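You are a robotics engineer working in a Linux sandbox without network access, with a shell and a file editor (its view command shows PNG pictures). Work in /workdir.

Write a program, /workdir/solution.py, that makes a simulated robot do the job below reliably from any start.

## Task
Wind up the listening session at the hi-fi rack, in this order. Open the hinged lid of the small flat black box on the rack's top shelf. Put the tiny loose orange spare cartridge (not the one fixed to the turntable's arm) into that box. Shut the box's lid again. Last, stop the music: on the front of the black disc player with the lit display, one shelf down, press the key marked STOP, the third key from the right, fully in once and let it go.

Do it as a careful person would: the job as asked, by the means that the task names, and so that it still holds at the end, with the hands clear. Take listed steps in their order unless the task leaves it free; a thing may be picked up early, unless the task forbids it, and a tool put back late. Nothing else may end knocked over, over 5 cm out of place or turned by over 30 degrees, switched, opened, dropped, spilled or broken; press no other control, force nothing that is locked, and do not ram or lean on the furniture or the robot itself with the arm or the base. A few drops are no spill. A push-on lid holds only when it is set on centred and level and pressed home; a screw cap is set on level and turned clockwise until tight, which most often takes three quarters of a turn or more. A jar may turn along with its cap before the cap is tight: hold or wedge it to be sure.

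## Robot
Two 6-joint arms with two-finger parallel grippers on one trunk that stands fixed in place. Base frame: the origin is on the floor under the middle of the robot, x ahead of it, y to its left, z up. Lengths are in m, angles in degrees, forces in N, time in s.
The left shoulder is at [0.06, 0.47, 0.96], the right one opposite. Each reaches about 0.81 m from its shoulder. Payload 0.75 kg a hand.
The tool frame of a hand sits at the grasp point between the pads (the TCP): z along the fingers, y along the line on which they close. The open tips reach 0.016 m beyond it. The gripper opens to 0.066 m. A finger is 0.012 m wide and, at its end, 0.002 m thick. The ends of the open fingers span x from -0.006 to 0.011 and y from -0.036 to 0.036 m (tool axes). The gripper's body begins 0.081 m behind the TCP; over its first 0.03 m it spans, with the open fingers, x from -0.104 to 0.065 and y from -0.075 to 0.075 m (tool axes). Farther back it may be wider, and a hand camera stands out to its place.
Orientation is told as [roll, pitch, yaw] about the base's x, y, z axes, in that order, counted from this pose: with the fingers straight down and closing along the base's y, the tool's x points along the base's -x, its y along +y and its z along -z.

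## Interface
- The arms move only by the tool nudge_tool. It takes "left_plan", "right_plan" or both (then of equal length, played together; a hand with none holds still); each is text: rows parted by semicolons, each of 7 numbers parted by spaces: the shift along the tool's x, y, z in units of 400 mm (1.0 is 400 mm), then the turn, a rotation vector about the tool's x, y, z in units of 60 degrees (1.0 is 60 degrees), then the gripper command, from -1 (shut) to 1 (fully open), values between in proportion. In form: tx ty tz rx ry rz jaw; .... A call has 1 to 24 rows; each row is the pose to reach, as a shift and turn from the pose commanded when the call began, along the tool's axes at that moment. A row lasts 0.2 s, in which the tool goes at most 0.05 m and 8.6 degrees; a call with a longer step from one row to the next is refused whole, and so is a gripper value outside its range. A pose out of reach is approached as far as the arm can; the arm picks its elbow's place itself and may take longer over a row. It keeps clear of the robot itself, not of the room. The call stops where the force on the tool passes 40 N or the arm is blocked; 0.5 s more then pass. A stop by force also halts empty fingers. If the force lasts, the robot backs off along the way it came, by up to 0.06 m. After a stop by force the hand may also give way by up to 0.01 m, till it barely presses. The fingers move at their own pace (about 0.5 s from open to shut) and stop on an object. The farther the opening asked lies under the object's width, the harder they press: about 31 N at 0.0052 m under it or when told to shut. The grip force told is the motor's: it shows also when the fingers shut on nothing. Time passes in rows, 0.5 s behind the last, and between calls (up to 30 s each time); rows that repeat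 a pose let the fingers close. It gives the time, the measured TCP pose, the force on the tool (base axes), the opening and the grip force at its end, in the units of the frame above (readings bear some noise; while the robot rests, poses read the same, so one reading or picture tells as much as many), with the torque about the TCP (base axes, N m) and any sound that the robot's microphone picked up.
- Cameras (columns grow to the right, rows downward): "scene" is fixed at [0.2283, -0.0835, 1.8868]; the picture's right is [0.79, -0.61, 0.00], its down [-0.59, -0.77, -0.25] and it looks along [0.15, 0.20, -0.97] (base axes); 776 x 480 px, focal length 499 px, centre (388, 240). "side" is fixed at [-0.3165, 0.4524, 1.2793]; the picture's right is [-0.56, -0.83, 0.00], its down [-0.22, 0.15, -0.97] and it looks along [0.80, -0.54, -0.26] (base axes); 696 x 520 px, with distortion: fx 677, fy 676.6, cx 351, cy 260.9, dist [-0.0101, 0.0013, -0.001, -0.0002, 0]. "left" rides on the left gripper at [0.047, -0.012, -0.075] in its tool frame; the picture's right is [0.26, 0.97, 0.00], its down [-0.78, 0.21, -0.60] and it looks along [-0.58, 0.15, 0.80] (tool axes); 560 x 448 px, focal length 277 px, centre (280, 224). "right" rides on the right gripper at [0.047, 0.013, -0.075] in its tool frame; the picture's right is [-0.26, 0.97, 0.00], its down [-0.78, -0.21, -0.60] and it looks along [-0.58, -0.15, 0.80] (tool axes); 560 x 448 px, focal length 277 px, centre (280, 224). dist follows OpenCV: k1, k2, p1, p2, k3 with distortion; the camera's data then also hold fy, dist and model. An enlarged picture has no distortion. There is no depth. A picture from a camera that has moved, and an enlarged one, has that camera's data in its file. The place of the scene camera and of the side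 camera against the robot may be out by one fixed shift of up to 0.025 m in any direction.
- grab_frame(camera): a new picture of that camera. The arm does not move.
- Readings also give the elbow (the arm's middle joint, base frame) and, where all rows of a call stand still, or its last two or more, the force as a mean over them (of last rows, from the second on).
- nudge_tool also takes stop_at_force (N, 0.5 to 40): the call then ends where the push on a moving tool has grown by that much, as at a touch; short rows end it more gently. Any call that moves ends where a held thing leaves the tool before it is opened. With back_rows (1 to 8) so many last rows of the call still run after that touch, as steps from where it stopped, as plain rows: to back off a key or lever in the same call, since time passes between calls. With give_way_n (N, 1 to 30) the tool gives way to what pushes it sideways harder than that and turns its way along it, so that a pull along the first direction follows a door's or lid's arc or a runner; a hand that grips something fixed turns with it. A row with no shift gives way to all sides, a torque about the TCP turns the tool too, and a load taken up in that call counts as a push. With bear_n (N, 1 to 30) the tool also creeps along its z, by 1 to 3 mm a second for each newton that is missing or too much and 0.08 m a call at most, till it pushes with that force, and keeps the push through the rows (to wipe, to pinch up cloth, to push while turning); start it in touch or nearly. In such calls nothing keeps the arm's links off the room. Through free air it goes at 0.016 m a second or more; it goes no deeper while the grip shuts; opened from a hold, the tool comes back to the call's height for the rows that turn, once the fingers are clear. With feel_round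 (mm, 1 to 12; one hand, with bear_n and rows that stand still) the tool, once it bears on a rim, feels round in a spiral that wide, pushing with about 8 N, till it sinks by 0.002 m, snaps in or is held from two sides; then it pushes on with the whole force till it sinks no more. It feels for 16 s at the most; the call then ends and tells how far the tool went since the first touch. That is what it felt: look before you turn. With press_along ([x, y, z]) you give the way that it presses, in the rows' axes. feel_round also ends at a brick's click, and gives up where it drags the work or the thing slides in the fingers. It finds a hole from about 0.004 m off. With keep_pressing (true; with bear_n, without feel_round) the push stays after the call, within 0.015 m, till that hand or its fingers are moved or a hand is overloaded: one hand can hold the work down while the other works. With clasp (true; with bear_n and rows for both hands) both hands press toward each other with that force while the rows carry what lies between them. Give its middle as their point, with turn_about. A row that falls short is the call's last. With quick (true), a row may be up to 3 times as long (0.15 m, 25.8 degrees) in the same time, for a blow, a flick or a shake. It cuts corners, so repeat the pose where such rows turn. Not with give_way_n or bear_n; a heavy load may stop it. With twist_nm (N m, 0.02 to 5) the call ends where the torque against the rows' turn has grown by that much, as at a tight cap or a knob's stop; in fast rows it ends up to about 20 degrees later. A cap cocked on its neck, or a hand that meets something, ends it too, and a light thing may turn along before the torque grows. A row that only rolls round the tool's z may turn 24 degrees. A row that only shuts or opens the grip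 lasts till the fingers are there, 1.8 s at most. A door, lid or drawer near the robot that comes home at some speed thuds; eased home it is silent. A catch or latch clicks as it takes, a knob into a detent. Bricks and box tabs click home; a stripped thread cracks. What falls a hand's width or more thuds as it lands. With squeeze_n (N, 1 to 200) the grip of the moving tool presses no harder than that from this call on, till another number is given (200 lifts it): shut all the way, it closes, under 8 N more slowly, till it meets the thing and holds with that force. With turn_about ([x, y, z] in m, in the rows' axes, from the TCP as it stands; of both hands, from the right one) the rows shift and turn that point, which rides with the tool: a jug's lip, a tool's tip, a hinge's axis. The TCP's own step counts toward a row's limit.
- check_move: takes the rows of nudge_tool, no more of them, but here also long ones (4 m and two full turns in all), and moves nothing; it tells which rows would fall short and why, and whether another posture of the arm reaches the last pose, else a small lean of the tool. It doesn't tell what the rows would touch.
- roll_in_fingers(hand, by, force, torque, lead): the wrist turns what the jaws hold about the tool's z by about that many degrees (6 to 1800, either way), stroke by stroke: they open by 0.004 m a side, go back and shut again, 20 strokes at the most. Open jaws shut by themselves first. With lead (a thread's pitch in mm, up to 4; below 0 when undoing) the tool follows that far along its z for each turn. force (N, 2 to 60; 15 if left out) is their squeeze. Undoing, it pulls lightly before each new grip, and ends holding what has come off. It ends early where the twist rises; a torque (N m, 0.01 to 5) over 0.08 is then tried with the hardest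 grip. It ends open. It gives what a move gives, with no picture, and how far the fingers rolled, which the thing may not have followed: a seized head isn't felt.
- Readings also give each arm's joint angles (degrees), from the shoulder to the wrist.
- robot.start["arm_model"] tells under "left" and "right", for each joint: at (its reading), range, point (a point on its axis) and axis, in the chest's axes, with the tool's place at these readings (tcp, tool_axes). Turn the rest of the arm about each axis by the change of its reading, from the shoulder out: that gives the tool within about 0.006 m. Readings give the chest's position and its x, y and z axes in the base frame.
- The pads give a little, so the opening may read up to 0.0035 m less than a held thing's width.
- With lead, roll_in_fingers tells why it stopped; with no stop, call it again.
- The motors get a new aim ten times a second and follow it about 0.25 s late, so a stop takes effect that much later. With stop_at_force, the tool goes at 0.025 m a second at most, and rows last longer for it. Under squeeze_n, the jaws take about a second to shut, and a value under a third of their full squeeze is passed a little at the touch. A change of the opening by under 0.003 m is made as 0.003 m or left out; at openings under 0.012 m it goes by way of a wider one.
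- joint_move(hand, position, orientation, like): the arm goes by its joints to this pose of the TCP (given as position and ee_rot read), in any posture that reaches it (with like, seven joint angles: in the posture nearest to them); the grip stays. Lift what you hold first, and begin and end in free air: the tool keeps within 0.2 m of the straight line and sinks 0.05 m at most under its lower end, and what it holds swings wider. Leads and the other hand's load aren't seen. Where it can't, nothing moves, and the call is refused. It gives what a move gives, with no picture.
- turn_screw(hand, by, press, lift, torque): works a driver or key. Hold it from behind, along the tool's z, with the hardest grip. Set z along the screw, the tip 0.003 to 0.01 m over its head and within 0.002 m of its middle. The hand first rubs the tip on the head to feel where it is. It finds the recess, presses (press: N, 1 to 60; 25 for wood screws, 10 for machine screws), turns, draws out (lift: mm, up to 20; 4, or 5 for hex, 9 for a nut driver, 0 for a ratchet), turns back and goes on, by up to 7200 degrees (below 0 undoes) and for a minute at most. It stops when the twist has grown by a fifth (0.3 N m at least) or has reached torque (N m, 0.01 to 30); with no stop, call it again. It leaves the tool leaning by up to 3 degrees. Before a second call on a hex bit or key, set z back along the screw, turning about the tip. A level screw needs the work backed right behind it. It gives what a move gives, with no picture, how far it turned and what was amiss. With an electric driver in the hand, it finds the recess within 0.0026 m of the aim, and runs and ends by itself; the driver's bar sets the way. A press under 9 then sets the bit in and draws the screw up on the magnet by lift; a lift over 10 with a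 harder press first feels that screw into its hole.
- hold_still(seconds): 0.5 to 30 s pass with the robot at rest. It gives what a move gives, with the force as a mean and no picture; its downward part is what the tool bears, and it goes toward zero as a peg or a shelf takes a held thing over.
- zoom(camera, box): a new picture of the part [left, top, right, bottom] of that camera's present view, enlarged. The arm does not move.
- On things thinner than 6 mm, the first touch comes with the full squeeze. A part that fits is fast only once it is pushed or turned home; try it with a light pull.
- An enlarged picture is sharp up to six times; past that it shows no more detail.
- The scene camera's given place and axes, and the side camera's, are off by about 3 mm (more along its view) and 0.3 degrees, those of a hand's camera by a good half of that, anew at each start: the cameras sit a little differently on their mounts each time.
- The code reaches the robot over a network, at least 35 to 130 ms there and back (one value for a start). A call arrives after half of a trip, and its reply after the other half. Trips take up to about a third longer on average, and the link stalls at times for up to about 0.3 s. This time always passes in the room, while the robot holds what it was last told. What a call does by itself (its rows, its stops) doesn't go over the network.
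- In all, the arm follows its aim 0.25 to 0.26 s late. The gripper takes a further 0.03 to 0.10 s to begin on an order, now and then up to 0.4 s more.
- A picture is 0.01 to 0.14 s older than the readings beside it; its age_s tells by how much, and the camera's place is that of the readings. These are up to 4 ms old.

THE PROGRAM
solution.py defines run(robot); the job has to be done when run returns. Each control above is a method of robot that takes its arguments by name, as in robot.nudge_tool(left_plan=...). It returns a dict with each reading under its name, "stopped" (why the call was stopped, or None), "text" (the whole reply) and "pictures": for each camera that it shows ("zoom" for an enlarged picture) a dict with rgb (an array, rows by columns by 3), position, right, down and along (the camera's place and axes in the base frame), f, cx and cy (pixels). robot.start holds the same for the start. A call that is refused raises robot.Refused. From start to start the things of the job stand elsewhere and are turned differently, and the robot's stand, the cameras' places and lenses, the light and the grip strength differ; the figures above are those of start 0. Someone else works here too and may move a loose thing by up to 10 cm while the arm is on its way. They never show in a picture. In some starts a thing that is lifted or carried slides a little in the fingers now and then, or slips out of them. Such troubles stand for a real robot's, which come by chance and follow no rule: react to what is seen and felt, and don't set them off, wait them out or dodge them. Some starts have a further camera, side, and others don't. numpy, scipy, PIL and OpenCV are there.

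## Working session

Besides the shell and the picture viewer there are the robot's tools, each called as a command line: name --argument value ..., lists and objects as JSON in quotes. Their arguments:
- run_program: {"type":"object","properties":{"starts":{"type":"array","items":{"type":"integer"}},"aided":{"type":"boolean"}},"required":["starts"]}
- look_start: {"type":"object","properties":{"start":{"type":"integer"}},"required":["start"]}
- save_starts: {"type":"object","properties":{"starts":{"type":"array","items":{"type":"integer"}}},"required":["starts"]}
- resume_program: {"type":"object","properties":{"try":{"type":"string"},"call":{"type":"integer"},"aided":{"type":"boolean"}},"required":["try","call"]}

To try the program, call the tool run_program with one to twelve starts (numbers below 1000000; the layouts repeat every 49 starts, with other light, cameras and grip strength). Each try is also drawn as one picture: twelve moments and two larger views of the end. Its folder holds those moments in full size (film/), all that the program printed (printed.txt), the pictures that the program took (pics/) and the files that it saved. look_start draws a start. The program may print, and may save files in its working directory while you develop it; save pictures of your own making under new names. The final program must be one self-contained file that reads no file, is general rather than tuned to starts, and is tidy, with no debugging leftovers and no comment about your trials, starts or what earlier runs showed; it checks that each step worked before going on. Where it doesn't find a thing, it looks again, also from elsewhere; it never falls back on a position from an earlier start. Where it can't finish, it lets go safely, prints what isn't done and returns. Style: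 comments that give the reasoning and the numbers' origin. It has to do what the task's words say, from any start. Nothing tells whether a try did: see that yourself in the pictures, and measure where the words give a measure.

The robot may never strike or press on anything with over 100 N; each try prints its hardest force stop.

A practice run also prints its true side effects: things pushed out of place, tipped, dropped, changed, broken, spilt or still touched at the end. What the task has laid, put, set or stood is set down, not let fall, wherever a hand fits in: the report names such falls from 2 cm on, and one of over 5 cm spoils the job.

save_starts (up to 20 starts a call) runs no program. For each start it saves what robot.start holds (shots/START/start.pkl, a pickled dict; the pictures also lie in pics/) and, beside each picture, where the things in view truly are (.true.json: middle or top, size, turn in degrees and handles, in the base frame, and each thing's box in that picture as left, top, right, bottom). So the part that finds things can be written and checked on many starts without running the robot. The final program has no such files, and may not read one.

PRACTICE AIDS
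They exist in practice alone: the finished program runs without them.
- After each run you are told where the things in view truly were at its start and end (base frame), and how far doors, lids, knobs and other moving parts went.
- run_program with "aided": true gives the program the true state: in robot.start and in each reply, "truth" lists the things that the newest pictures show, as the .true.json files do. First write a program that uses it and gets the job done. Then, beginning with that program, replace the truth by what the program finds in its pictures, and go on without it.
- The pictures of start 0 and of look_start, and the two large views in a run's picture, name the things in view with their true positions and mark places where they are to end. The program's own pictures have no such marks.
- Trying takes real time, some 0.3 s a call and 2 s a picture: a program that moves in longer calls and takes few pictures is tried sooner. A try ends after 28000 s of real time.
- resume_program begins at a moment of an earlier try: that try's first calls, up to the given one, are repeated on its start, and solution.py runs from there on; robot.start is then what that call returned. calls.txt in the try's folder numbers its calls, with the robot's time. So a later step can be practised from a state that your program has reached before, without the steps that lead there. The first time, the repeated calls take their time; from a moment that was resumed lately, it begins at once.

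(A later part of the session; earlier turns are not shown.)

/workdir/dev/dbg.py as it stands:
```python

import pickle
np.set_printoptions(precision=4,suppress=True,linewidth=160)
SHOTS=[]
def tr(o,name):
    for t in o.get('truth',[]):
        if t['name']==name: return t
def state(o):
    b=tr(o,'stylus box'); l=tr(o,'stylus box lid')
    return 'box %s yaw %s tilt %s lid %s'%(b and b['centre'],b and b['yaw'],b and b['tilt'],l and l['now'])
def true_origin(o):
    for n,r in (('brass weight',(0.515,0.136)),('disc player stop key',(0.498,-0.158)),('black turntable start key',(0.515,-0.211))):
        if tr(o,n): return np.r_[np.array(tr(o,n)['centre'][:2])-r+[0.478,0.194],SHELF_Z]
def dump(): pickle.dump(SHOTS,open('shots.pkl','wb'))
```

```bash
cd /workdir; ls; ls src dev runs; wc -l src/*.py; cat src/a_core.py src/b_room.py
```

```text
dev
lib_dev.py
mk.sh
pics
runs
shots
solution.py
src
src_old
start0
tr.sh
dev:
aid.py
an1.py
an10.py
an11.py
an12.py
an13.py
an14.py
an15.py
an2.py
an3.py
an4.py
an5.py
an6.py
an7.py
an8.py
an9.py
base0.py
dbg.py
e1.py
e10.py
e11.py
e2.py
e3.py
e4.py
e5.py
e6.py
e7.py
e8.py
e9.py
fake.py
label.txt
label_hi.npy
load.py
mont.py
off.py
p1.py
p2.py
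p3.py
rect.py
trace.py
vis0.py

runs:
003_start0
004_start0
005_start4
006_start4
007_start4
008_start10
008_start16
008_start3
009_start2
010_start3
010_start4
011_start4
012_start8
013_start8
014_start8
015_start8
016_start8
017_start8
018_start8
019_start29
019_start3
020_start2
020_start5
020_start8
021_start2
021_start5
021_start8
022_start2
022_start5

src:
a_core.py
b_room.py
c_arm.py
d_view.py
e_survey.py
f_box.py
h_job.py
  121 src/a_core.py
   62 src/b_room.py
  199 src/c_arm.py
   56 src/d_view.py
   79 src/e_survey.py
   82 src/f_box.py
  123 src/h_job.py
  722 total
import cv2
import numpy as np
from scipy.optimize import least_squares
from scipy.spatial.transform import Rotation

# ---------------------------------------------------------------- geometry

X, Y, Z = np.eye(3)
FINGERS_DOWN = np.diag([-1.0, 1.0, -1.0])    # the tool's axes at roll = pitch = yaw = 0


class Failed(Exception):
    """A step could not be done."""


def turn(vector):
    return Rotation.from_rotvec(vector).as_matrix()


def turn_vector(matrix):
    return Rotation.from_matrix(matrix).as_rotvec()


def yawed(degrees):
    return turn(Z * np.radians(degrees))


def wrap(degrees):
    return (degrees + 180) % 360 - 180


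def aim(heading, dip, roll=0):
    """Tool axes with the fingers on this heading and dipped this far under level.

    At roll 0 the fingers close sideways and the hand camera is under them.
    """
    return yawed(heading) @ turn(Y * np.radians(dip - 90)) @ FINGERS_DOWN @ yawed(roll)


def nearest_rotation(matrix):
    u, _, v = np.linalg.svd(matrix)
    return u @ v


class Pose:
    """Axes R and origin p; pose @ x carries points or poses out of this frame."""

    def __init__(self, R, p):
        self.R, self.p = np.array(R, float), np.array(p, float)

    def __matmul__(self, other):
        if isinstance(other, Pose):
            return Pose(self.R @ other.R, self.R @ other.p + self.p)
        return np.asarray(other, float) @ self.R.T + self.p

    def inv(self):
        return Pose(self.R.T, -self.R.T @ self.p)

    def shifted(self, by):
        return Pose(self.R, self.p + by)

    def toward(self, other, share):
        step = turn_vector(self.R.T @ other.R) * share
        return Pose(self.R @ turn(step), self.p + (other.p - self.p) * share)

    def apart(self, other):
        """Distance (m) and angle (degrees) to another pose."""
        angle = np.linalg.norm(turn_vector(self.R.T @ other.R))
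        return np.linalg.norm(other.p - self.p), np.degrees(angle)

    @property
    def yaw(self):
        return np.degrees(np.arctan2(self.R[1, 0], self.R[0, 0]))


def with_point_at(place, R, point):
    """The tool pose with axes R that has this point of the tool at that place."""
    return Pose(R, np.asarray(place, float) - R @ point)


class Kinematics:
    """The six turning joints of one arm, from robot.start["arm_model"]."""

    def __init__(self, start, side):
        model = start["arm_model"][side]
        self.used = np.flatnonzero(np.linalg.norm(model["axis"], axis=1) > 0.5)
        chest = Pose(nearest_rotation(np.array(start["chest axes"]).T), start["chest position"])
        self.zero = np.radians(model["at"])[self.used]
        self.low, self.high = np.radians(model["range"])[self.used].T
        self.point = chest @ np.array(model["point"])[self.used]
        axis = np.array(model["axis"])[self.used] @ chest.R.T
        self.axis = axis / np.linalg.norm(axis, axis=1, keepdims=True)
        self.cross = np.array([np.cross(np.eye(3), a) for a in self.axis])
        self.tool = chest @ Pose(nearest_rotation(np.array(model["tool_axes"]).T), model["tcp"])

    def chain(self, q):
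        """Tool axes, tool place, joint places and joint axes for joint angles (..., 6)."""
        angle = (np.asarray(q) - self.zero)[..., None, None]
        steps = np.eye(3) + np.sin(angle) * self.cross + (1 - np.cos(angle)) * (self.cross @ self.cross)
        R, place, places, axes = np.eye(3), self.point[0], [], []
        for i, end in enumerate([*self.point[1:], self.tool.p]):
            R = R @ steps[..., i, :, :]
            places.append(np.broadcast_to(place, R.shape[:-1]))
            axes.append(R @ self.axis[i])
            place = place + R @ (end - self.point[i])
        return R @ self.tool.R, place, np.stack(places, -2), np.stack(axes, -2)

    def pose(self, q):
        return Pose(*self.chain(q)[:2])

    def solve(self, pose, q):
        """Joint angles for a pose, by damped Newton steps from q; None if there are none."""
        for _ in range(40):
            R, p, places, axes = self.chain(q)
            error = np.r_[pose.p - p, turn_vector(pose.R @ R.T)]
            if np.abs(error).max() < 1e-5:
                return q
            jacobian = np.c_[np.cross(axes, p - places), axes].T
            step = jacobian.T @ np.linalg.solve(jacobian @ jacobian.T + 1e-6 * np.eye(6), error)
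            q = q + step * min(1, 0.4 / np.abs(step).max())
        return None


# ---------------------------------------------------------------- the hand and the room
# All sizes were measured in camera pictures. The rack's frame has its origin on the top
# shelf under the turntable's front left corner, x toward the wall and y to the left.

SHELF_Z = 0.886            # the top shelf over the floor
SHELF_LEFT = 0.105         # its left edge
SHELF_RIGHT = -0.586
COVER_Z = 0.158            # top of the turntable's clear cover
OPEN = 0.066               # the gripper's full opening
TIP_Z = 0.016              # fingertips beyond the TCP


def shelf_front(y):
    """x of the shelves' hollow front edge."""
    return np.interp(np.abs(y + 0.24), [0, 0.10, 0.20, 0.25, 0.30, 0.35],
                     [-0.033, -0.038, -0.057, -0.077, -0.102, -0.102])


def cuboid_points(low, high, pitch=0.015):
    grid = np.meshgrid(*[np.linspace(a, b, int(np.ceil((b - a) / pitch)) + 1)
                         for a, b in zip(low, high)], indexing="ij")
    points = np.stack(grid, -1).reshape(-1, 3)
    return points[(np.isclose(points, low) | np.isclose(points, high)).any(1)]


def finger_points(side, gap):
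    """Outline of a finger: 13 x 2 mm at its tip, tapering out to 57 x 27 mm at its root."""
    return np.array([[x, side * (gap / 2 + y), TIP_Z - back]
                     for back in np.linspace(0, 0.066, 7)
                     for x in (-0.005 - 0.47 * back, 0.008 + 0.2 * back)
                     for y in (0, 0.002 + 0.38 * back)])


HAND_BODY = np.vstack([
    cuboid_points((-0.033, -0.075, -0.110), (0.015, 0.075, -0.062)),    # finger rails
    cuboid_points((-0.104, -0.022, -0.140), (-0.033, 0.022, -0.085)),   # bracket on the back
    cuboid_points((0.035, -0.026, -0.095), (0.066, 0.026, -0.064)),     # hand camera
    cuboid_points((-0.032, -0.035, -0.225), (0.032, 0.035, -0.110), 0.025)])    # motor and wrist


def cuboid_distance(points, low, high):
    outside = np.maximum(np.subtract(low, points), np.subtract(points, high))
    return np.linalg.norm(np.maximum(outside, 0), axis=-1) + np.minimum(outside.max(-1), 0)


def room_distance(points, origin, ignore=()):
    """Distance of points (base frame) from the fixed things, with the rack's origin at this place."""
    local = points - origin
    x, y, z = np.moveaxis(local, -1, 0)
    plan = np.maximum(shelf_front(y) - x, np.maximum(y - SHELF_LEFT, SHELF_RIGHT - y))
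    level = np.minimum(np.abs(z + 0.013) - 0.013, z + 0.225)    # top shelf; all from the next one down
    parts = {
        "shelf": np.hypot(np.maximum(plan, 0), np.maximum(level, 0)) + np.minimum(np.maximum(plan, level), 0),
        "pillars": np.hypot(np.hypot(x + 0.055, np.abs(y + 0.24) - 0.30), np.maximum(z + 0.04, 0)) - 0.036,
        "turntable": cuboid_distance(local, (0, -0.48, 0), (0.40, 0, COVER_Z)),
        "player": cuboid_distance(local, (0.018, -0.46, -0.23), (0.36, -0.02, -0.118)),
        "left speaker": cuboid_distance(local, (-0.12, 0.58, -1), (0.4, 1.1, 0.25)),
        "right speaker": cuboid_distance(local, (-0.07, -1.3, -1), (0.4, -0.86, 0.11)),
        "robot's table": cuboid_distance(points, (-1, -0.6, 0), (0.18, 0.6, 0.833))}
    return np.min([d for name, d in parts.items() if name not in ignore], axis=0)
```

```bash
cd /workdir; cat src/c_arm.py src/d_view.py
```

```text
# ---------------------------------------------------------------- moving an arm

# A joint comes to rest short of its aim by its sag and by its friction, the latter against the
# way it last moved (degrees, from commands against readings). Aiming that much further cancels it.
SAG = np.radians([0, -1.1, -0.37, 0, 0, 0])
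FRICTION = np.radians([0.16, 0.95, 0.43, 0.2, 0.25, 0.15])
FREE_AIR = 0.025    # clearance on the way from one place to another


class Arm:
    """One arm. Its poses are in the rack's frame, with the joint offsets that its camera found."""

    def __init__(self, robot, side):
        self.robot, self.side = robot, side
        self.kin = Kinematics(robot.start, side)
        self.offset = np.zeros(6)
        self.origin = np.zeros(3)    # of the rack, in the base frame, as this arm sees it
        self.views = []
        self.jaw = OPEN
        self.other = None
        self.obstacles = []          # loose things to keep clear of: (pose, low corner, high corner)
        self.random = np.random.default_rng(0)
        # Rows count from the commanded pose, which no reading tells. So the first move is one to a
        # given pose: beside the shoulder, higher than all the furniture, out of the scene camera's way.
        self.commanded = Pose(aim(0, 80), [0.25, 0.48 if side == "left" else -0.48, 1.2])
        angles = Rotation.from_matrix(self.commanded.R @ FINGERS_DOWN).as_euler("xyz", degrees=True)
        self.take(robot.joint_move(hand=side, position=self.commanded.p.tolist(), orientation=angles.tolist(),
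                                   like=list(robot.start[side + "_joint angles"])))
        self.rest = self.joints

    def take(self, reply):
        self.reply = reply
        R = Rotation.from_euler("xyz", reply[self.side + "_ee_rot"], degrees=True).as_matrix()
        self.read = Pose(R @ FINGERS_DOWN, reply[self.side + "_position"])
        rough = np.radians(reply[self.side + "_joint angles"])[self.kin.used]
        fine = self.kin.solve(self.read, rough)    # the pose is told more finely than the angles
        self.joints = rough if fine is None or np.abs(fine - rough).max() > 0.02 else fine
        self.gap = reply[self.side + "_finger_gap"]

    @property
    def q(self):
        return self.joints + self.offset

    @property
    def pose(self):
        return self.pose_at(self.q)

    def pose_at(self, q):
        return self.kin.pose(q).shifted(-self.origin)

    def look(self):
        self.views.append(View(self.robot.grab_frame(camera=self.side)["pictures"][self.side], self))
        return self.views[-1]

    def clearance(self, q, gap=OPEN, ignore=(), fingers=True):
        """Least distance of the arm from the room and from the other arm, for postures (..., 6)."""
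        R, p, places, _ = self.kin.chain(q)
        hand = np.vstack([HAND_BODY] + [finger_points(side, gap) for side in (-1, 1) if fingers])
        points = np.concatenate([hand @ np.swapaxes(R, -1, -2) + p[..., None, :], link_points(places)], -2)
        radius = np.r_[np.zeros(len(hand)), np.full(points.shape[-2] - len(hand), 0.04)]
        distance = room_distance(points, self.origin, ignore)
        for pose, low, high in [] if "loose" in ignore else self.obstacles:
            distance = np.minimum(distance, cuboid_distance(pose.inv() @ (points - self.origin), low, high))
        if self.other:
            R, p, places, _ = self.other.kin.chain(self.other.q)
            spine = np.vstack([link_points(places), np.linspace(places[4], p, 5)])
            near = np.linalg.norm(points[..., ::5, None, :] - spine, axis=-1).min(-1) - 0.11
            distance[..., ::5] = np.minimum(distance[..., ::5], near)
        return (distance - radius).min(-1)

    def allowed(self, q):
        """Inside the joints' ranges, the elbow bent, and away from the straight wrist, where it flips."""
        read = q - self.offset
        inside = ((read > self.kin.low + 0.06) & (read < self.kin.high - 0.06)).all(-1)
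        return inside & (read[..., 2] > np.radians(14)) & (read[..., 4] > np.radians(12))

    def posture(self, pose, near=None):
        """Allowed joint angles for a pose, or None."""
        pose = pose.shifted(self.origin)
        wrist = pose @ (-0.2 * Z) - self.kin.point[1]
        if np.linalg.norm(wrist) > 0.606:    # upper arm plus forearm
            return None
        base = np.arctan2(wrist[1], wrist[0])
        seeds = [self.q if near is None else near] + [[base, 0.2, 1.5, a, 1.0, -a] for a in (0, 1.5, -1.5)]
        for seed in seeds:
            q = self.kin.solve(pose, np.array(seed))
            if q is not None:
                if q[4] < 0:    # the wrist's other solution
                    q = q * [1, 1, 1, 1, -1, 1] + [0, 0, 0, np.pi, 0, np.pi]
                q = (q + np.pi) % (2 * np.pi) - np.pi
                if self.allowed(q):
                    return q
        return None

    def track(self, poses, q, step=0.02, angle=6.0):
        """Postures along straight lines from posture q through these poses, or None."""
        last, path = self.pose_at(q), []
        for pose in poses:
            length, swing = last.apart(pose)
            count = int(max(length / step, swing / angle)) + 1
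            for i in range(1, count + 1):
                before, q = q, self.kin.solve(last.toward(pose, i / count).shifted(self.origin), q)
                if q is None or not self.allowed(q) or np.abs(q - before).max() > 0.5:
                    return None
                path.append(q)
            last = pose

    def slide(self, poses, step=0.02, angle=6.0, **options):
        """Move in straight lines through these poses."""
        path = self.track(poses, self.q, step, angle)
        if path is None:
            raise Failed(f"the {self.side} arm can't follow its path")
        return self.follow(path, **options)

    def route(self, goal):
        """Postures through free air to the goal: direct, or by way of one or two random ones."""
        start = self.q
        ends = np.minimum(self.clearance(np.array([start, goal])) - 0.003, FREE_AIR)

        def free(path):    # close to either end, as much room as there is at that end is enough
            need = np.min([room + 0.03 * np.abs(path - end).max(1) for room, end in zip(ends, (start, goal))], 0)
            inner = np.abs(path - start).max(1) > 0.15
            return self.allowed(path[inner]).all() and (self.clearance(path) >= np.minimum(need, FREE_AIR)).all()

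        if free(joint_line(start, goal)):
            return joint_line(start, goal)
        trees = [[(start, [start])], [(goal, [goal])]]
        for attempt in range(1500):
            middle = start + (goal - start) * self.random.random()
            via = middle + self.random.normal(0, 0.15 + attempt / 1500, 6) - [0, 0.15, 0, 0, 0, 0]
            if not self.allowed(via) or self.clearance(via) < FREE_AIR:
                continue
            joined = []
            for tree in trees:
                node, way = min(tree, key=lambda item: np.abs(item[0] - via).sum())
                if free(joint_line(node, via)):
                    tree.append((via, way + [via]))
                    joined.append(way + [via])
            if len(joined) == 2:
                way = joined[0] + joined[1][-2::-1]
                return np.vstack([joint_line(a, b) for a, b in zip(way, way[1:])])
        raise Failed(f"no free way for the {self.side} arm")

    def go(self, goal, **options):
        """Move through free air to a posture or a pose."""
        if isinstance(goal, Pose):
            goal = self.posture(goal)
        if goal is None:
            raise Failed(f"a pose is out of the {self.side} arm's reach")
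        return self.follow(self.route(goal), **options)

    def follow(self, path, jaw=None, hold=1, **options):
        """Send postures as rows. Returns why a stop that was asked for came, else None."""
        if jaw is not None:
            self.jaw = jaw
        last = self.joints
        aimed = self.kin.solve(self.commanded, last)
        lead = SAG if aimed is None else np.clip(aimed - last, SAG - FRICTION, SAG + FRICTION)
        rows, before = [], self.commanded
        for q in np.asarray(path) - self.offset:
            moving = np.clip(np.abs(q - last) / np.radians(0.08), 0, 1)
            lead = lead + (SAG + FRICTION * np.sign(q - last) - lead) * moving
            pose, last = self.kin.pose(q + lead), q
            length, swing = before.apart(pose)
            count = int(max(length / 0.045, swing / 8.0)) + 1    # a row's limits, with a margin
            rows += [before.toward(pose, i / count) for i in range(1, count + 1)]
            before = pose
        return self.send(rows + rows[-1:] * hold, **options)

    def send(self, rows, **options):
        for first in range(0, len(rows), 24):
            part, back = rows[first:first + 24], self.commanded.inv()
            numbers = [[*(back @ pose.p) / 0.4, *np.degrees(turn_vector(back.R @ pose.R)) / 60,
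                        2 * self.jaw / OPEN - 1] for pose in part]
            plan = "; ".join(" ".join(f"{value:.5f}" for value in row) for row in numbers)
            self.take(self.robot.nudge_tool(**{self.side + "_plan": plan}, **options))
            self.commanded = part[-1]
            if self.reply["stopped"]:
                self.commanded = self.read
                return self.reply["stopped"]
        return None

    def set_jaw(self, gap, **options):
        self.jaw = gap
        return self.send([self.commanded] * 3, **options)


def joint_line(a, b):
    return np.linspace(a, b, int(np.abs(b - a).max() / 0.07) + 2)[1:]


def link_points(places):
    """Points along the upper arm and the forearm, from the places of the joints."""
    share = np.linspace(0, 1, 9)[:, None]
    shoulder, elbow, wrist = (places[..., None, i, :] for i in (1, 2, 4))
    return np.concatenate([shoulder + (elbow - shoulder) * share[4:], elbow + (wrist - elbow) * share[1:]], -2)


# ---------------------------------------------------------------- pictures

class View:
    """A picture with its camera; that of a hand camera is placed in the rack's frame."""

    def __init__(self, picture, arm=None):
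        self.rgb = picture["rgb"]
        self.log = np.log(self.rgb.astype(np.float32) + 12)    # evens out light and shade on black
        self.f, self.centre = picture["f"], np.array([picture["cx"], picture["cy"]])
        axes = nearest_rotation(np.array([picture["right"], picture["down"], picture["along"]]).T)
        self.camera = Pose(axes, picture["position"])
        self.free = np.ones(self.rgb.shape[:2], np.uint8)
        if arm:
            self.joints = arm.joints
            self.mount = arm.read.inv() @ self.camera
            for side in (-1, 1):
                rail = [[x, side * y, -0.066] for x in (-0.03, 0.014) for y in (arm.gap / 2, 0.075)]
                outline = self.pixels(arm.read @ np.vstack([finger_points(side, arm.gap), rail]))
                cv2.fillConvexPoly(self.free, cv2.convexHull(np.clip(outline, -5e3, 5e3).astype(np.int32)), 0)
            self.free = cv2.erode(self.free, np.ones((9, 9), np.uint8))
            self.camera = arm.pose @ self.mount
            self.lines = self.segments()

    def pixels(self, points):
        local = self.camera.inv() @ points
        return self.centre + self.f * local[..., :2] / np.maximum(local[..., 2:], 1e-3)

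    def local_rays(self, pixels):
        pixels = np.asarray(pixels, float)
        rays = np.concatenate([(pixels - self.centre) / self.f, np.ones(pixels.shape[:-1] + (1,))], -1)
        return rays / np.linalg.norm(rays, axis=-1, keepdims=True)

    def on_plane(self, pixels, value, axis=2):
        """Where the rays of these pixels meet the plane on which that coordinate has this value."""
        rays = self.local_rays(pixels) @ self.camera.R.T
        return self.camera.p + rays * (value - self.camera.p[axis]) / rays[..., axis:axis + 1]

    def sample(self, image, pixels):
        at = (np.asarray(pixels) - 0.5).astype(np.float32)
        return cv2.remap(image, at[..., 0], at[..., 1], cv2.INTER_LINEAR, borderMode=cv2.BORDER_REPLICATE)

    def shows(self, pixels):
        """Which of these pixels lie in the picture and not behind a finger."""
        at = np.clip(np.floor(pixels), -1, self.free.shape[::-1]).astype(int) + 1
        return np.pad(self.free, 1)[at[..., 1], at[..., 0]] > 0

    def segments(self):
        """Straight edges of 25 px or more, as the rays of their two ends in the camera's frame."""
        grey = (255 * (cv2.cvtColor(self.rgb, cv2.COLOR_RGB2GRAY) / 255) ** 0.5).astype(np.uint8)
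        found = cv2.createLineSegmentDetector(cv2.LSD_REFINE_STD, 0.8, 0.7, 0.8).detect(grey)[0]
        ends = np.zeros((0, 2, 2)) if found is None else found.reshape(-1, 2, 2) + 0.6
        along = ends[:, :1] + np.linspace(0, 1, 7)[:, None] * (ends[:, 1:] - ends[:, :1])
        long = np.linalg.norm(ends[:, 1] - ends[:, 0], axis=1) >= 25
        return self.local_rays(ends[long & (self.shows(along).mean(1) > 0.8)])
```

```bash
cd /workdir; cat src/e_survey.py src/f_box.py
```

```text
# ---------------------------------------------------------------- calibrating an arm against the room
# The joints read some degrees off, which puts the fingers centimetres off. Nearly all straight
# edges in the room run along x, y or z, so the offsets are those that make them do so in the pictures.

OFFSET_SPREAD = np.radians([1, 0.6, 0.6, 2.5, 2.5, 4])    # how far each joint tends to be off

# Edges of the turntable: the axis that it runs along, then the other two coordinates.
RACK_EDGES = [(0, 0, 0.080), (0, 0, 0.033), (0, -0.0075, COVER_Z), (0, -0.472, COVER_Z),
              (1, 0, 0.080), (1, 0.0015, 0.033), (1, 0.0105, COVER_Z), (1, 0.0395, 0.008)]


def slant(lines):
    """Angle of each line (the rays of its two ends) from each axis, how well it shows, and the line's length."""
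    middle = lines.sum(1) / np.linalg.norm(lines.sum(1), axis=1, keepdims=True)
    half = (lines[:, 1] - lines[:, 0]) / 2
    normals, length = np.cross(middle[:, None], np.eye(3)), np.linalg.norm(half, axis=1)
    clear = np.linalg.norm(normals, axis=2)    # small where the axis points at the camera
    return (normals @ half[:, :, None])[..., 0] / (clear * length[:, None]), clear, length


def calibrate(arm, reach):
    """Fit the joint offsets to all of the arm's pictures, then seek the rack within reach of its place."""
    views = arm.views
    owner = np.concatenate([np.full(len(view.lines), i) for i, view in enumerate(views)])
    in_tool = np.concatenate([view.lines @ view.mount.R.T for view in views])
    joints, each = np.array([view.joints for view in views]), np.arange(len(owner))

    def lines(offset):
        return in_tool @ np.swapaxes(arm.kin.chain(joints + offset)[0], 1, 2)[owner]

    for tolerance in np.repeat(np.radians([4, 2, 1, 0.5, 0.3]), 3):
        angles, clear, length = slant(lines(arm.offset))
        axis = (np.abs(angles) + (clear < 0.25)).argmin(1)
        spread = np.hypot(tolerance, 0.25 / views[0].f / length)    # a line's ends are good to 0.25 px
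        miss = np.abs(angles[each, axis]) / spread
        weight = 0.8 / spread / (1 + (miss / 1.5) ** 2)
        arm.offset = least_squares(lambda x: np.r_[slant(lines(x))[0][each, axis] * weight, x / OFFSET_SPREAD],
                                   arm.offset, x_scale=OFFSET_SPREAD, max_nfev=3).x

    # Each line votes for the shifts of the rack that lay one of the turntable's edges on it.
    eyes = np.array([(arm.pose_at(view.joints + arm.offset) @ view.mount).p for view in views])[owner]
    rays = lines(arm.offset).sum(1)
    across, up = np.arange(-reach, reach, 0.0005), np.arange(-0.01, 0.01, 0.0005)
    votes = np.zeros((2, len(across), len(up))) - 0.2 * (across[:, None] / reach) ** 2    # in doubt, stay
    for along, place, height in RACK_EDGES:
        other, use = 1 - along, (axis == along) & (miss < 2)
        flat = rays[use] / np.hypot(rays[use, other], rays[use, 2])[:, None]
        du, dz = place - eyes[use, other], height - eyes[use, 2]
        depth = du * flat[:, other] + dz * flat[:, 2]
        met = eyes[use, along] + depth * flat[:, along]
        on_it = (depth > 0) & (np.abs(met - (0.2, -0.24)[along]) < 0.25)
        off = (du + across[:, None, None]) * flat[:, 2] - (dz + up[:, None]) * flat[:, other]
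        votes[other] += np.exp(-0.5 * (off / 0.001) ** 2) @ (np.minimum(length[use], 0.2) * on_it)
    level = votes.max(1).sum(0).argmax()
    arm.origin = arm.origin + [*across[votes[:, :, level].argmax(1)], up[level]]
    for view in views:
        view.camera = arm.pose_at(view.joints + arm.offset) @ view.mount
    return votes[:, :, level].max(1).min()


def find_rack(view):
    """Rough origin of the rack from the scene camera, by the yellow label on the black record."""
    label = np.array([0.219, -0.187, 0.110])    # in the rack's frame; it is 0.1 m across
    x, y = np.meshgrid(np.arange(0.2, 1.1, 0.004), np.arange(-0.5, 0.5, 0.004))
    pixels = view.pixels(np.stack([x, y, 0 * x + SHELF_Z + label[2]], -1))
    red, green, blue = np.moveaxis(view.sample(view.log, pixels), -1, 0)
    u, v = np.mgrid[-25:26, -25:26] * 0.004
    radius, sector = np.hypot(u, v), np.floor(np.arctan2(u, v) / np.pi * 4) % 8

    def yellow_over(part):
        return cv2.filter2D(np.minimum(red, green) * 1.5 - blue, -1, np.float32(part) / part.sum())

    ring = np.sort([yellow_over((radius > 0.058) & (radius < 0.1) & (sector == i)) for i in range(8)], 0)
    _, score, _, (column, row) = cv2.minMaxLoc(yellow_over(radius < 0.045) - ring[-2])
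    if score < 0.7:    # the label scores 0.9 or more, patches of floor 0.55 at most
        return None
    return np.array([x[row, column] - label[0], y[row, column] - label[1], SHELF_Z])


# ---------------------------------------------------------------- finding the box
# The box's frame has its origin under the middle of its floor and x toward the hinge.

BOX_LONG, BOX_WIDE, RIM_Z, LID_Z = 0.120, 0.074, 0.026, 0.034
LID_LONG = 0.122    # it stands 2 mm over the front wall
HINGE = np.array([BOX_LONG / 2, 0, RIM_Z])


def bitmap(text):
    return np.array([np.unpackbits(np.frombuffer(bytes.fromhex(row), np.uint8)) for row in text.split()], np.float32)


# "spare stylus" as printed on the middle of the lid, 0.5 mm a pixel. It reads toward the hinge.
LABEL = bitmap("""
    00000000000000000000000c000000 00000000000000000000000c000000 0000000000000000000c000c000000
    0000000100000000000c000c000000 07f1ff0fe1f8fc007f3fc0ec60c3f0 0e39e39c71f9c700e39ce0cc60c638
    0c01c19c31c18300c19c60cc60ce18 0e01c18031c38300e01c718c60ce00 0f81c183f1838300781c318c60c780
    03f1c18ff183ff803f1c318c60c3f0 0079c19c31830000079c1b0c60c078 0019c19831838000019c1b0c60c018
    0819c19831838000c19c1f0c61c018 0c19e3987981c700c19c0e0c61ce18 0ff1ff1fddc0fe007f0f0e0c7fc7f8
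    01c1cc071c8038001e060c041c03e0 0001c0000000000000000c00000000 0001c0000000000000001c00000000
    0001c0000000000000007800000000 0001c0000000000000007000000000""")


def blur(image, sigma):
    return cv2.GaussianBlur(image, (0, 0), sigma)


def flat_patch(view, frame, width, height, pitch):
    """The picture as seen square onto the xy plane of a frame, and where it is shown."""
    u, v = np.meshgrid(np.arange(width) - (width - 1) / 2, (height - 1) / 2 - np.arange(height))
    pixels = view.pixels(frame @ (np.stack([u, v, 0 * u], -1) * pitch))
    return view.sample(view.log[..., :2].mean(-1), pixels), view.shows(pixels)


def fit_print(view, pattern, frame, pitch):
    """Match a printed pattern that lies about at this frame; gives the correlation and the better frame."""
    pattern = np.pad(pattern, 12)
    height, width = pattern.shape
    image, shown = flat_patch(view, frame, width + 60, height + 36, pitch)
    if shown[18:-18, 30:-30].mean() < 0.7:
        return 0, frame
    soft = max(0.8, 0.6 * np.linalg.norm(frame.p - view.camera.p) / view.f / pitch)    # the camera's own blur
    warp = np.float32([[1, 0, 30], [0, 1, 18]])
    try:
        for sigma in (3, 1.5, 0.5):
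            score, warp = cv2.findTransformECC(blur(pattern, np.hypot(sigma, soft)), blur(image, sigma), warp,
                                               cv2.MOTION_AFFINE, (3, 40, 1e-4), shown.astype(np.uint8), 1)
    except cv2.error:
        return 0, frame
    if not 0.7 < np.linalg.det(warp[:, :2]) < 1.5:
        return 0, frame
    u, v = warp @ [(width - 1) / 2, (height - 1) / 2, 1] - [(width + 59) / 2, (height + 35) / 2]
    angle = np.degrees(np.arctan2(-warp[1, 0], warp[0, 0]))
    return score, frame @ Pose(yawed(angle), [u * pitch, -v * pitch, 0])


def find_box(view, near, radius):
    """The shut box by its label, within a radius of a place; None if it isn't seen."""
    plane, size = Pose(np.eye(3), [*near[:2], LID_Z]), int(2000 * radius) + 84
    image, shown = flat_patch(view, plane, size, size, 0.001)
    image = cv2.morphologyEx(blur(image, 1), cv2.MORPH_TOPHAT, np.ones((15, 15), np.uint8)) * shown
    label = blur(cv2.resize(np.pad(LABEL, ((74, 74), (24, 24))), (84, 84), interpolation=cv2.INTER_AREA), 1.3)
    window = np.pad(np.ones((32, 76), np.float32), ((26, 26), (4, 4)))
    guesses = []
    for angle in range(0, 180, 6):    # this blurred, it looks the same from both ends
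        spin = cv2.getRotationMatrix2D((41.5, 41.5), angle, 1)
        pattern, mask = (cv2.warpAffine(part, spin, (84, 84)) for part in (label, window))
        pattern = (pattern - (pattern * mask).sum() / mask.sum()) * mask
        match, total, squares = (cv2.matchTemplate(a, b, cv2.TM_CCORR)
                                 for a, b in ((image, pattern), (image, mask), (image * image, mask)))
        match /= np.sqrt(np.maximum(squares - total ** 2 / mask.sum(), 0) + mask.sum() * 1e-4)
        _, score, _, (u, v) = cv2.minMaxLoc(match)
        guesses.append((score, angle, np.array([u - size / 2 + 42, size / 2 - 42 - v, 0]) * 0.001))
    fits = [fit_print(view, LABEL, plane @ Pose(yawed(angle + end), place), 0.0005)
            for _, angle, place in sorted(guesses, key=lambda guess: -guess[0])[:5] for end in (0, 180)]
    score, frame = max(fits, key=lambda fit: fit[0])
    return frame.shifted(-LID_Z * Z) if score > LABEL_SCORE else None


LABEL_SCORE = 0.75
```

```bash
cd /workdir; cat src/h_job.py dev/trace.py dev/p2.py; cat tr.sh mk.sh
```

```text
# ---------------------------------------------------------------- the job

TIPS = np.array([0.002, 0, TIP_Z])        # between the fingertips, in the tool's frame
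TIPS_LOW = np.array([0.008, 0, TIP_Z])    # their edge that comes down first on a slant

# Places of the fingertips with heading, dip and roll. They show the rack from all the ways that
# the hands will work from, and keep 5 cm from it, as its place is known only to 3 cm at first.
SURVEY = {
    "left": [(-0.08, 0.05, 0.28, 0, 75, 0), (-0.10, -0.10, 0.20, -30, 70, 0), (-0.10, 0.02, 0.13, -20, 42, 0),
             (-0.06, 0.12, 0.20, -20, 70, 0), (-0.05, 0.12, 0.15, -45, 50, 0), (0.04, 0.14, 0.13, -95, 50, 0),
             (0.05, 0.18, 0.09, -90, 10, -90)],
    "right": [(-0.08, -0.45, 0.28, 0, 75, 0), (-0.09, -0.30, 0.23, 30, 65, 0), (-0.10, -0.38, 0.14, -15, 55, 0),
              (-0.09, -0.25, 0.08, 25, 38, 0), (-0.09, -0.36, 0.09, 0, 40, -50), (-0.09, -0.36, 0.07, 0, 40, 0)]}

LANE_Y = 0.078           # here the box's corners pass the turntable, and its middle is over the shelf
LANE_X = (0.0, 0.05)
AT_WALL = Pose(yawed(-90), [0.05, 0.066, 0])    # the box with its hinge toward the turntable


def tips_at(place, heading, dip, roll=0, point=TIPS):
    return with_point_at(place, aim(heading, dip, roll), point)


def box_solid(box, height=LID_Z):
    return box, (-BOX_LONG / 2, -BOX_WIDE / 2, 0), (BOX_LONG / 2, BOX_WIDE / 2, height)


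class Job:
    def __init__(self, robot):
        self.robot = robot
        self.left, self.right = Arm(robot, "left"), Arm(robot, "right")
        self.left.other, self.right.other = self.right, self.left
        self.box = self.box_home = None

    # ------------------------------------------------------------ looking round

    def find_the_rack(self):
        for swing in (0, 0.5, -0.4):    # radians outward at the shoulders, in case an arm hides it
            for arm, out in ((self.left, 1), (self.right, -1)):
                arm.follow(joint_line(arm.q, arm.rest + [out * swing, 0, 0, 0, 0, 0]))
            origin = find_rack(View(self.robot.grab_frame(camera="scene")["pictures"]["scene"]))
            if origin is not None:
                self.left.origin = self.right.origin = origin
                return
        raise Failed("the rack isn't seen")

    def survey(self, arm, reach):
        for x, y, z, *angles in SURVEY[arm.side]:
            q = arm.posture(tips_at([x, y, z], *angles))
            if q is not None and arm.clearance(q) > FREE_AIR:
                arm.go(q)
                arm.look()
        calibrate(arm, reach)

    # ------------------------------------------------------------ moving the box

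    def note_box(self, box, height=LID_Z):
        self.box = box
        self.left.obstacles = self.right.obstacles = [box_solid(box, height)]

    def seek_box(self):
        """Find the shut box anywhere beside the turntable."""
        arm = self.left
        for x, y, z, heading in ((-0.04, 0.10, 0.18, -25), (0.04, 0.13, 0.18, -40), (-0.12, 0.06, 0.18, -20),
                                 (0.04, 0.16, 0.15, -80)):
            q = arm.posture(tips_at([x, y, z], heading, 68))
            if q is not None:
                arm.go(q)
                box = find_box(arm.look(), [x + 0.08, 0.05], 0.17)
                if box:
                    return self.note_box(box)
        raise Failed("the box isn't seen")

    def hover_over_box(self, heading):
        """Bring the fingertips just over the lid, and make sure that the box is still there."""
        arm = self.left
        for _ in range(5):
            above = tips_at(self.box.p + (LID_Z + 0.025) * Z - 0.015 * yawed(heading)[:, 0], heading, 62, 0, TIPS_LOW)
            arm.go(above, jaw=0.058)
            box = find_box(arm.look(), self.box.p, 0.07)
            if box is None:
                self.seek_box()
                continue
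            moved = box.apart(self.box)[0]
            self.note_box(box)
            if moved < 0.02:
                return
        raise Failed("the box keeps moving")

    def bring_box(self, goal, near, straight):
        """Drag the shut box with two fingertips on its lid till it is this near (m, degrees) to a pose.

        The tips are too close together to twist it on the spot against the shelf's friction,
        but while it slides it turns with them. So it is turned on a zigzag along the turntable.
        """
        arm = self.left
        for _ in range(8):
            angle = np.clip(1.1 * wrap(goal.yaw - self.box.yaw), -52, 52)
            self.hover_over_box(-66 - angle / 2)
            self.box_home = self.box_home or self.box
            box, rest = self.box, wrap(goal.yaw - self.box.yaw)
            if abs(rest) < straight and box.apart(goal)[0] < near:
                return
            start = arm.pose.R @ Z
            heading, angle = np.degrees(np.arctan2(start[1], start[0])), np.clip(1.1 * rest, -52, 52)
            passes = int(np.ceil(abs(angle) / 17.5)) if abs(rest) >= straight else 0
            first = int(box.p[0] < np.mean(LANE_X))
            way = [([LANE_X[(first + i) % 2], LANE_Y, 0], angle * (i + 1) / passes) for i in range(passes)]
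            if passes and abs(box.p[0] - np.mean(LANE_X)) > 0.04:
                way.insert(0, ([box.p[0], LANE_Y, 0], 0))
            if abs(angle) < 52:    # the box trails the tips by some 5 mm
                step = goal.p - (way[-1][0] if way else box.p)
                way.append((goal.p + 0.005 * step / max(np.linalg.norm(step), 0.005), angle * (passes > 0)))
            sunk = (LID_Z - 0.016) * Z    # the arm gives 0.5 N a millimetre, so this presses with 8 N
            arm.slide([tips_at(box.p + z, heading, 62, 0, TIPS_LOW) for z in ((LID_Z + 0.008) * Z, sunk)], step=0.008)
            arm.slide([tips_at(place + sunk, heading + turned, 62, 0, TIPS_LOW) for place, turned in way],
                      step=0.008, angle=4)
            place, turned = way[-1]
            arm.slide([tips_at(place + (LID_Z + 0.025) * Z, heading + turned, 62, 0, TIPS_LOW)])
            self.note_box(Pose(yawed(box.yaw + 0.9 * turned), place))
        raise Failed("the box doesn't follow the fingers")

import sys as _sys, time as _time
_LOG=open('trace.txt','w'); LAST={}; MOVES=[]
def log(*a): print(*a,file=_LOG,flush=True)
def true_state(A):
    o=A.reply; b=tr(o,'stylus box'); l=tr(o,'stylus box lid'); c=tr(o,'spare cartridge'); O=LAST.get('origin'); s=''
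    if O is None: return s
    mm=lambda v:' '.join('%d'%x for x in np.round((np.array(v)-O)*1000))
    if b: s+='box %s y%d t%d'%(mm(b['centre']),wrap(b['yaw']+90),b['tilt'])
    if l: s+=' lid %.1f'%l['now']
    if c: s+=' | c %s y%d t%d'%(mm(c['centre']),c['yaw'],c['tilt'])
    return s
def _who():
    f=_sys._getframe(2)
    while f and not isinstance(f.f_locals.get('self'),Job) and f.f_code.co_name not in('run','probe'): f=f.f_back
    return '%s:%d'%(f.f_code.co_name[:12],f.f_lineno) if f else '?'
_send=Arm.send
def _tsend(A,rows,**k):
    j0=A.joints; c0=A.commanded; r=_send(A,rows,**k); P=A.pose; z=P.R[:,2]
    aims=[]; q=j0
    for row in [c0]+rows:
        q2=A.kin.solve(row,q); q=q if q2 is None else q2; aims.append(q)
    MOVES.append((A.side,_who(),j0,np.array(aims),A.joints,r))
    log('%-16s %s n%-2d t%.0f tip %s h%d d%d g%d f %s | %s%s'%(_who(),A.side[0],len(rows),A.reply['clock'],' '.join('%d'%v for v in np.round(P@[0.002,0,TIP_Z]*1000)),np.degrees(np.arctan2(z[1],z[0])),np.degrees(np.arcsin(-z[2])),A.gap*1000,' '.join('%d'%v for v in A.reply[A.side+'_ft_force']),true_state(A),' STOP '+r[:70] if r else ''),A.reply.get('sound') or A.reply.get('sounds') or '')
    return r
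Arm.send=_tsend
_look=Arm.look
def _tlook(A):
    o=A.robot.grab_frame(camera=A.side); A.views.append(View(o['pictures'][A.side],A)); o=dict(o,side=A.side,joints=A.joints,gap=A.gap,who=_who(),offset=A.offset,origin=A.origin); A.views[-1].o=o; SHOTS.append(o)
    return A.views[-1]
Arm.look=_tlook
_cal=calibrate
def calibrate(A,reach):
    r=_cal(A,reach); log('CAL',A.side,len(A.views),np.degrees(A.offset).round(2),None if LAST.get('origin') is None else ((A.origin-LAST['origin'])*1000).round(1),r); return r
def begin(robot):
    SHOTS.append(dict(robot.start)); LAST['origin']=true_origin(robot.start)
    if LAST['origin'] is None and robot.start.get('truth'): LAST['origin']=true_origin(robot.grab_frame(camera='right'))
    SHOTS[0]['origin']=LAST['origin']
def side_shot(robot,X,r=0.1,cam='side'):
    if cam not in robot.start['pictures']: return
    v=View(robot.start['pictures'][cam]); X=np.array(X)+LAST['origin']; u,w=v.pixels(X); k=v.f*r/np.linalg.norm(X-v.camera.p); H,W=v.rgb.shape[:2]
    b=[max(0,int(u-k*1.3)),max(0,int(w-k)),min(W,int(u+k*1.3)),min(H,int(w+k))]
    if b[2]-b[0]>20 and b[3]-b[1]>20: robot.zoom(camera=cam,box=b)
def dump(): pickle.dump(SHOTS,open('shots.pkl','wb')); pickle.dump(MOVES,open('moves.pkl','wb'))
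def tbox(A):
    b=tr(A.reply,'stylus box'); return Pose(yawed(b['yaw']+90),np.r_[b['centre'][:2],SHELF_Z]-LAST['origin'])

def probe(robot):
    J=Job(robot); L=J.left; J.find_the_rack(); J.survey(L,0.04)
    J.seek_box(); J.bring_box(AT_WALL,0.012,7); calibrate(L,0.01)
    front=J.box@[-0.06,0,0]; x=front[0]
    def low(y,z,dip,gap): return tips_at([x,y,z],-90,dip,-90,np.array([0.002,gap/2,TIP_Z]))
    L.go(low(front[1]+0.025,0.022,-4,0),jaw=0)
    L.slide([low(front[1]+0.004,0.021,-4,0)],step=0.008)
    L.slide([low(0.12-0.002,0.021,-4,0)],step=0.005)
    Y0=0.12-0.018
    L.slide([low(Y0,0.021,-4,0)],step=0.008)
    for g,z,d in ((0.016,0.015,-4),(0.03,0.013,-2),(0.045,0.013,6),(0.066,0.013,16)):
        L.slide([low(Y0,z,d,g)],step=0.004,angle=4,jaw=g)
    side_shot(robot,[x,0.08,0.04])
    L.slide([low(0.14,0.016,16,0.066)],step=0.01); L.look()
    L.slide([low(0.14,0.036,21,0.004)],jaw=0.004); L.look()
    for y,z,d,g in ((0.075,0.028,21,0.004),(0.055,0.028,23,0.04),(0.04,0.024,30,0.045),(0.03,0.022,35,0.05)):
        L.slide([low(L.pose.p[1]-0.016,z+0.005,d,g)],jaw=g)
        L.slide([low(y,z+0.005,d,g)],step=0.01)
        for gg in np.linspace(g,0.066,3)[1:]: L.slide([low(y,z-0.006,d,gg)],step=0.008,jaw=gg)
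        side_shot(robot,[x,0.06,0.06],0.12)
    L.slide([low(0.04,0.035,35,0.03)],jaw=0.03); L.slide([low(0.12,0.09,35,0.03)]); L.set_jaw(OPEN); L.look()
    J.note_box(Pose(yawed(-90),[x,0.066,0])); L.obstacles.append((Pose(np.eye(3),[x,0,0]),(-.04,0,0),(.04,.04,.15)))
    for v in ((x-0.01,0.12,0.13,-90,60,-90),(x-0.06,0.12,0.10,-50,55,0),(x-0.09,0.08,0.10,-20,50,0),(x-0.1,0.08,0.16,-20,62,0)):
        L.go(tips_at(v[:3],*v[3:])); L.look()
def run(robot):
    begin(robot)
    try: probe(robot)
    finally: dump()
#!/bin/bash
# tr.sh run [regex of lines to keep]
grep -E "${2:-.}" /workdir/runs/$1/trace.txt | sed -E 's/ \| c .*t[0-9]+( |$)/ /; s/  +/ /g' 
#!/bin/bash
cd /workdir; cat src/*.py dev/dbg.py dev/trace.py "$@" > solution.py
```

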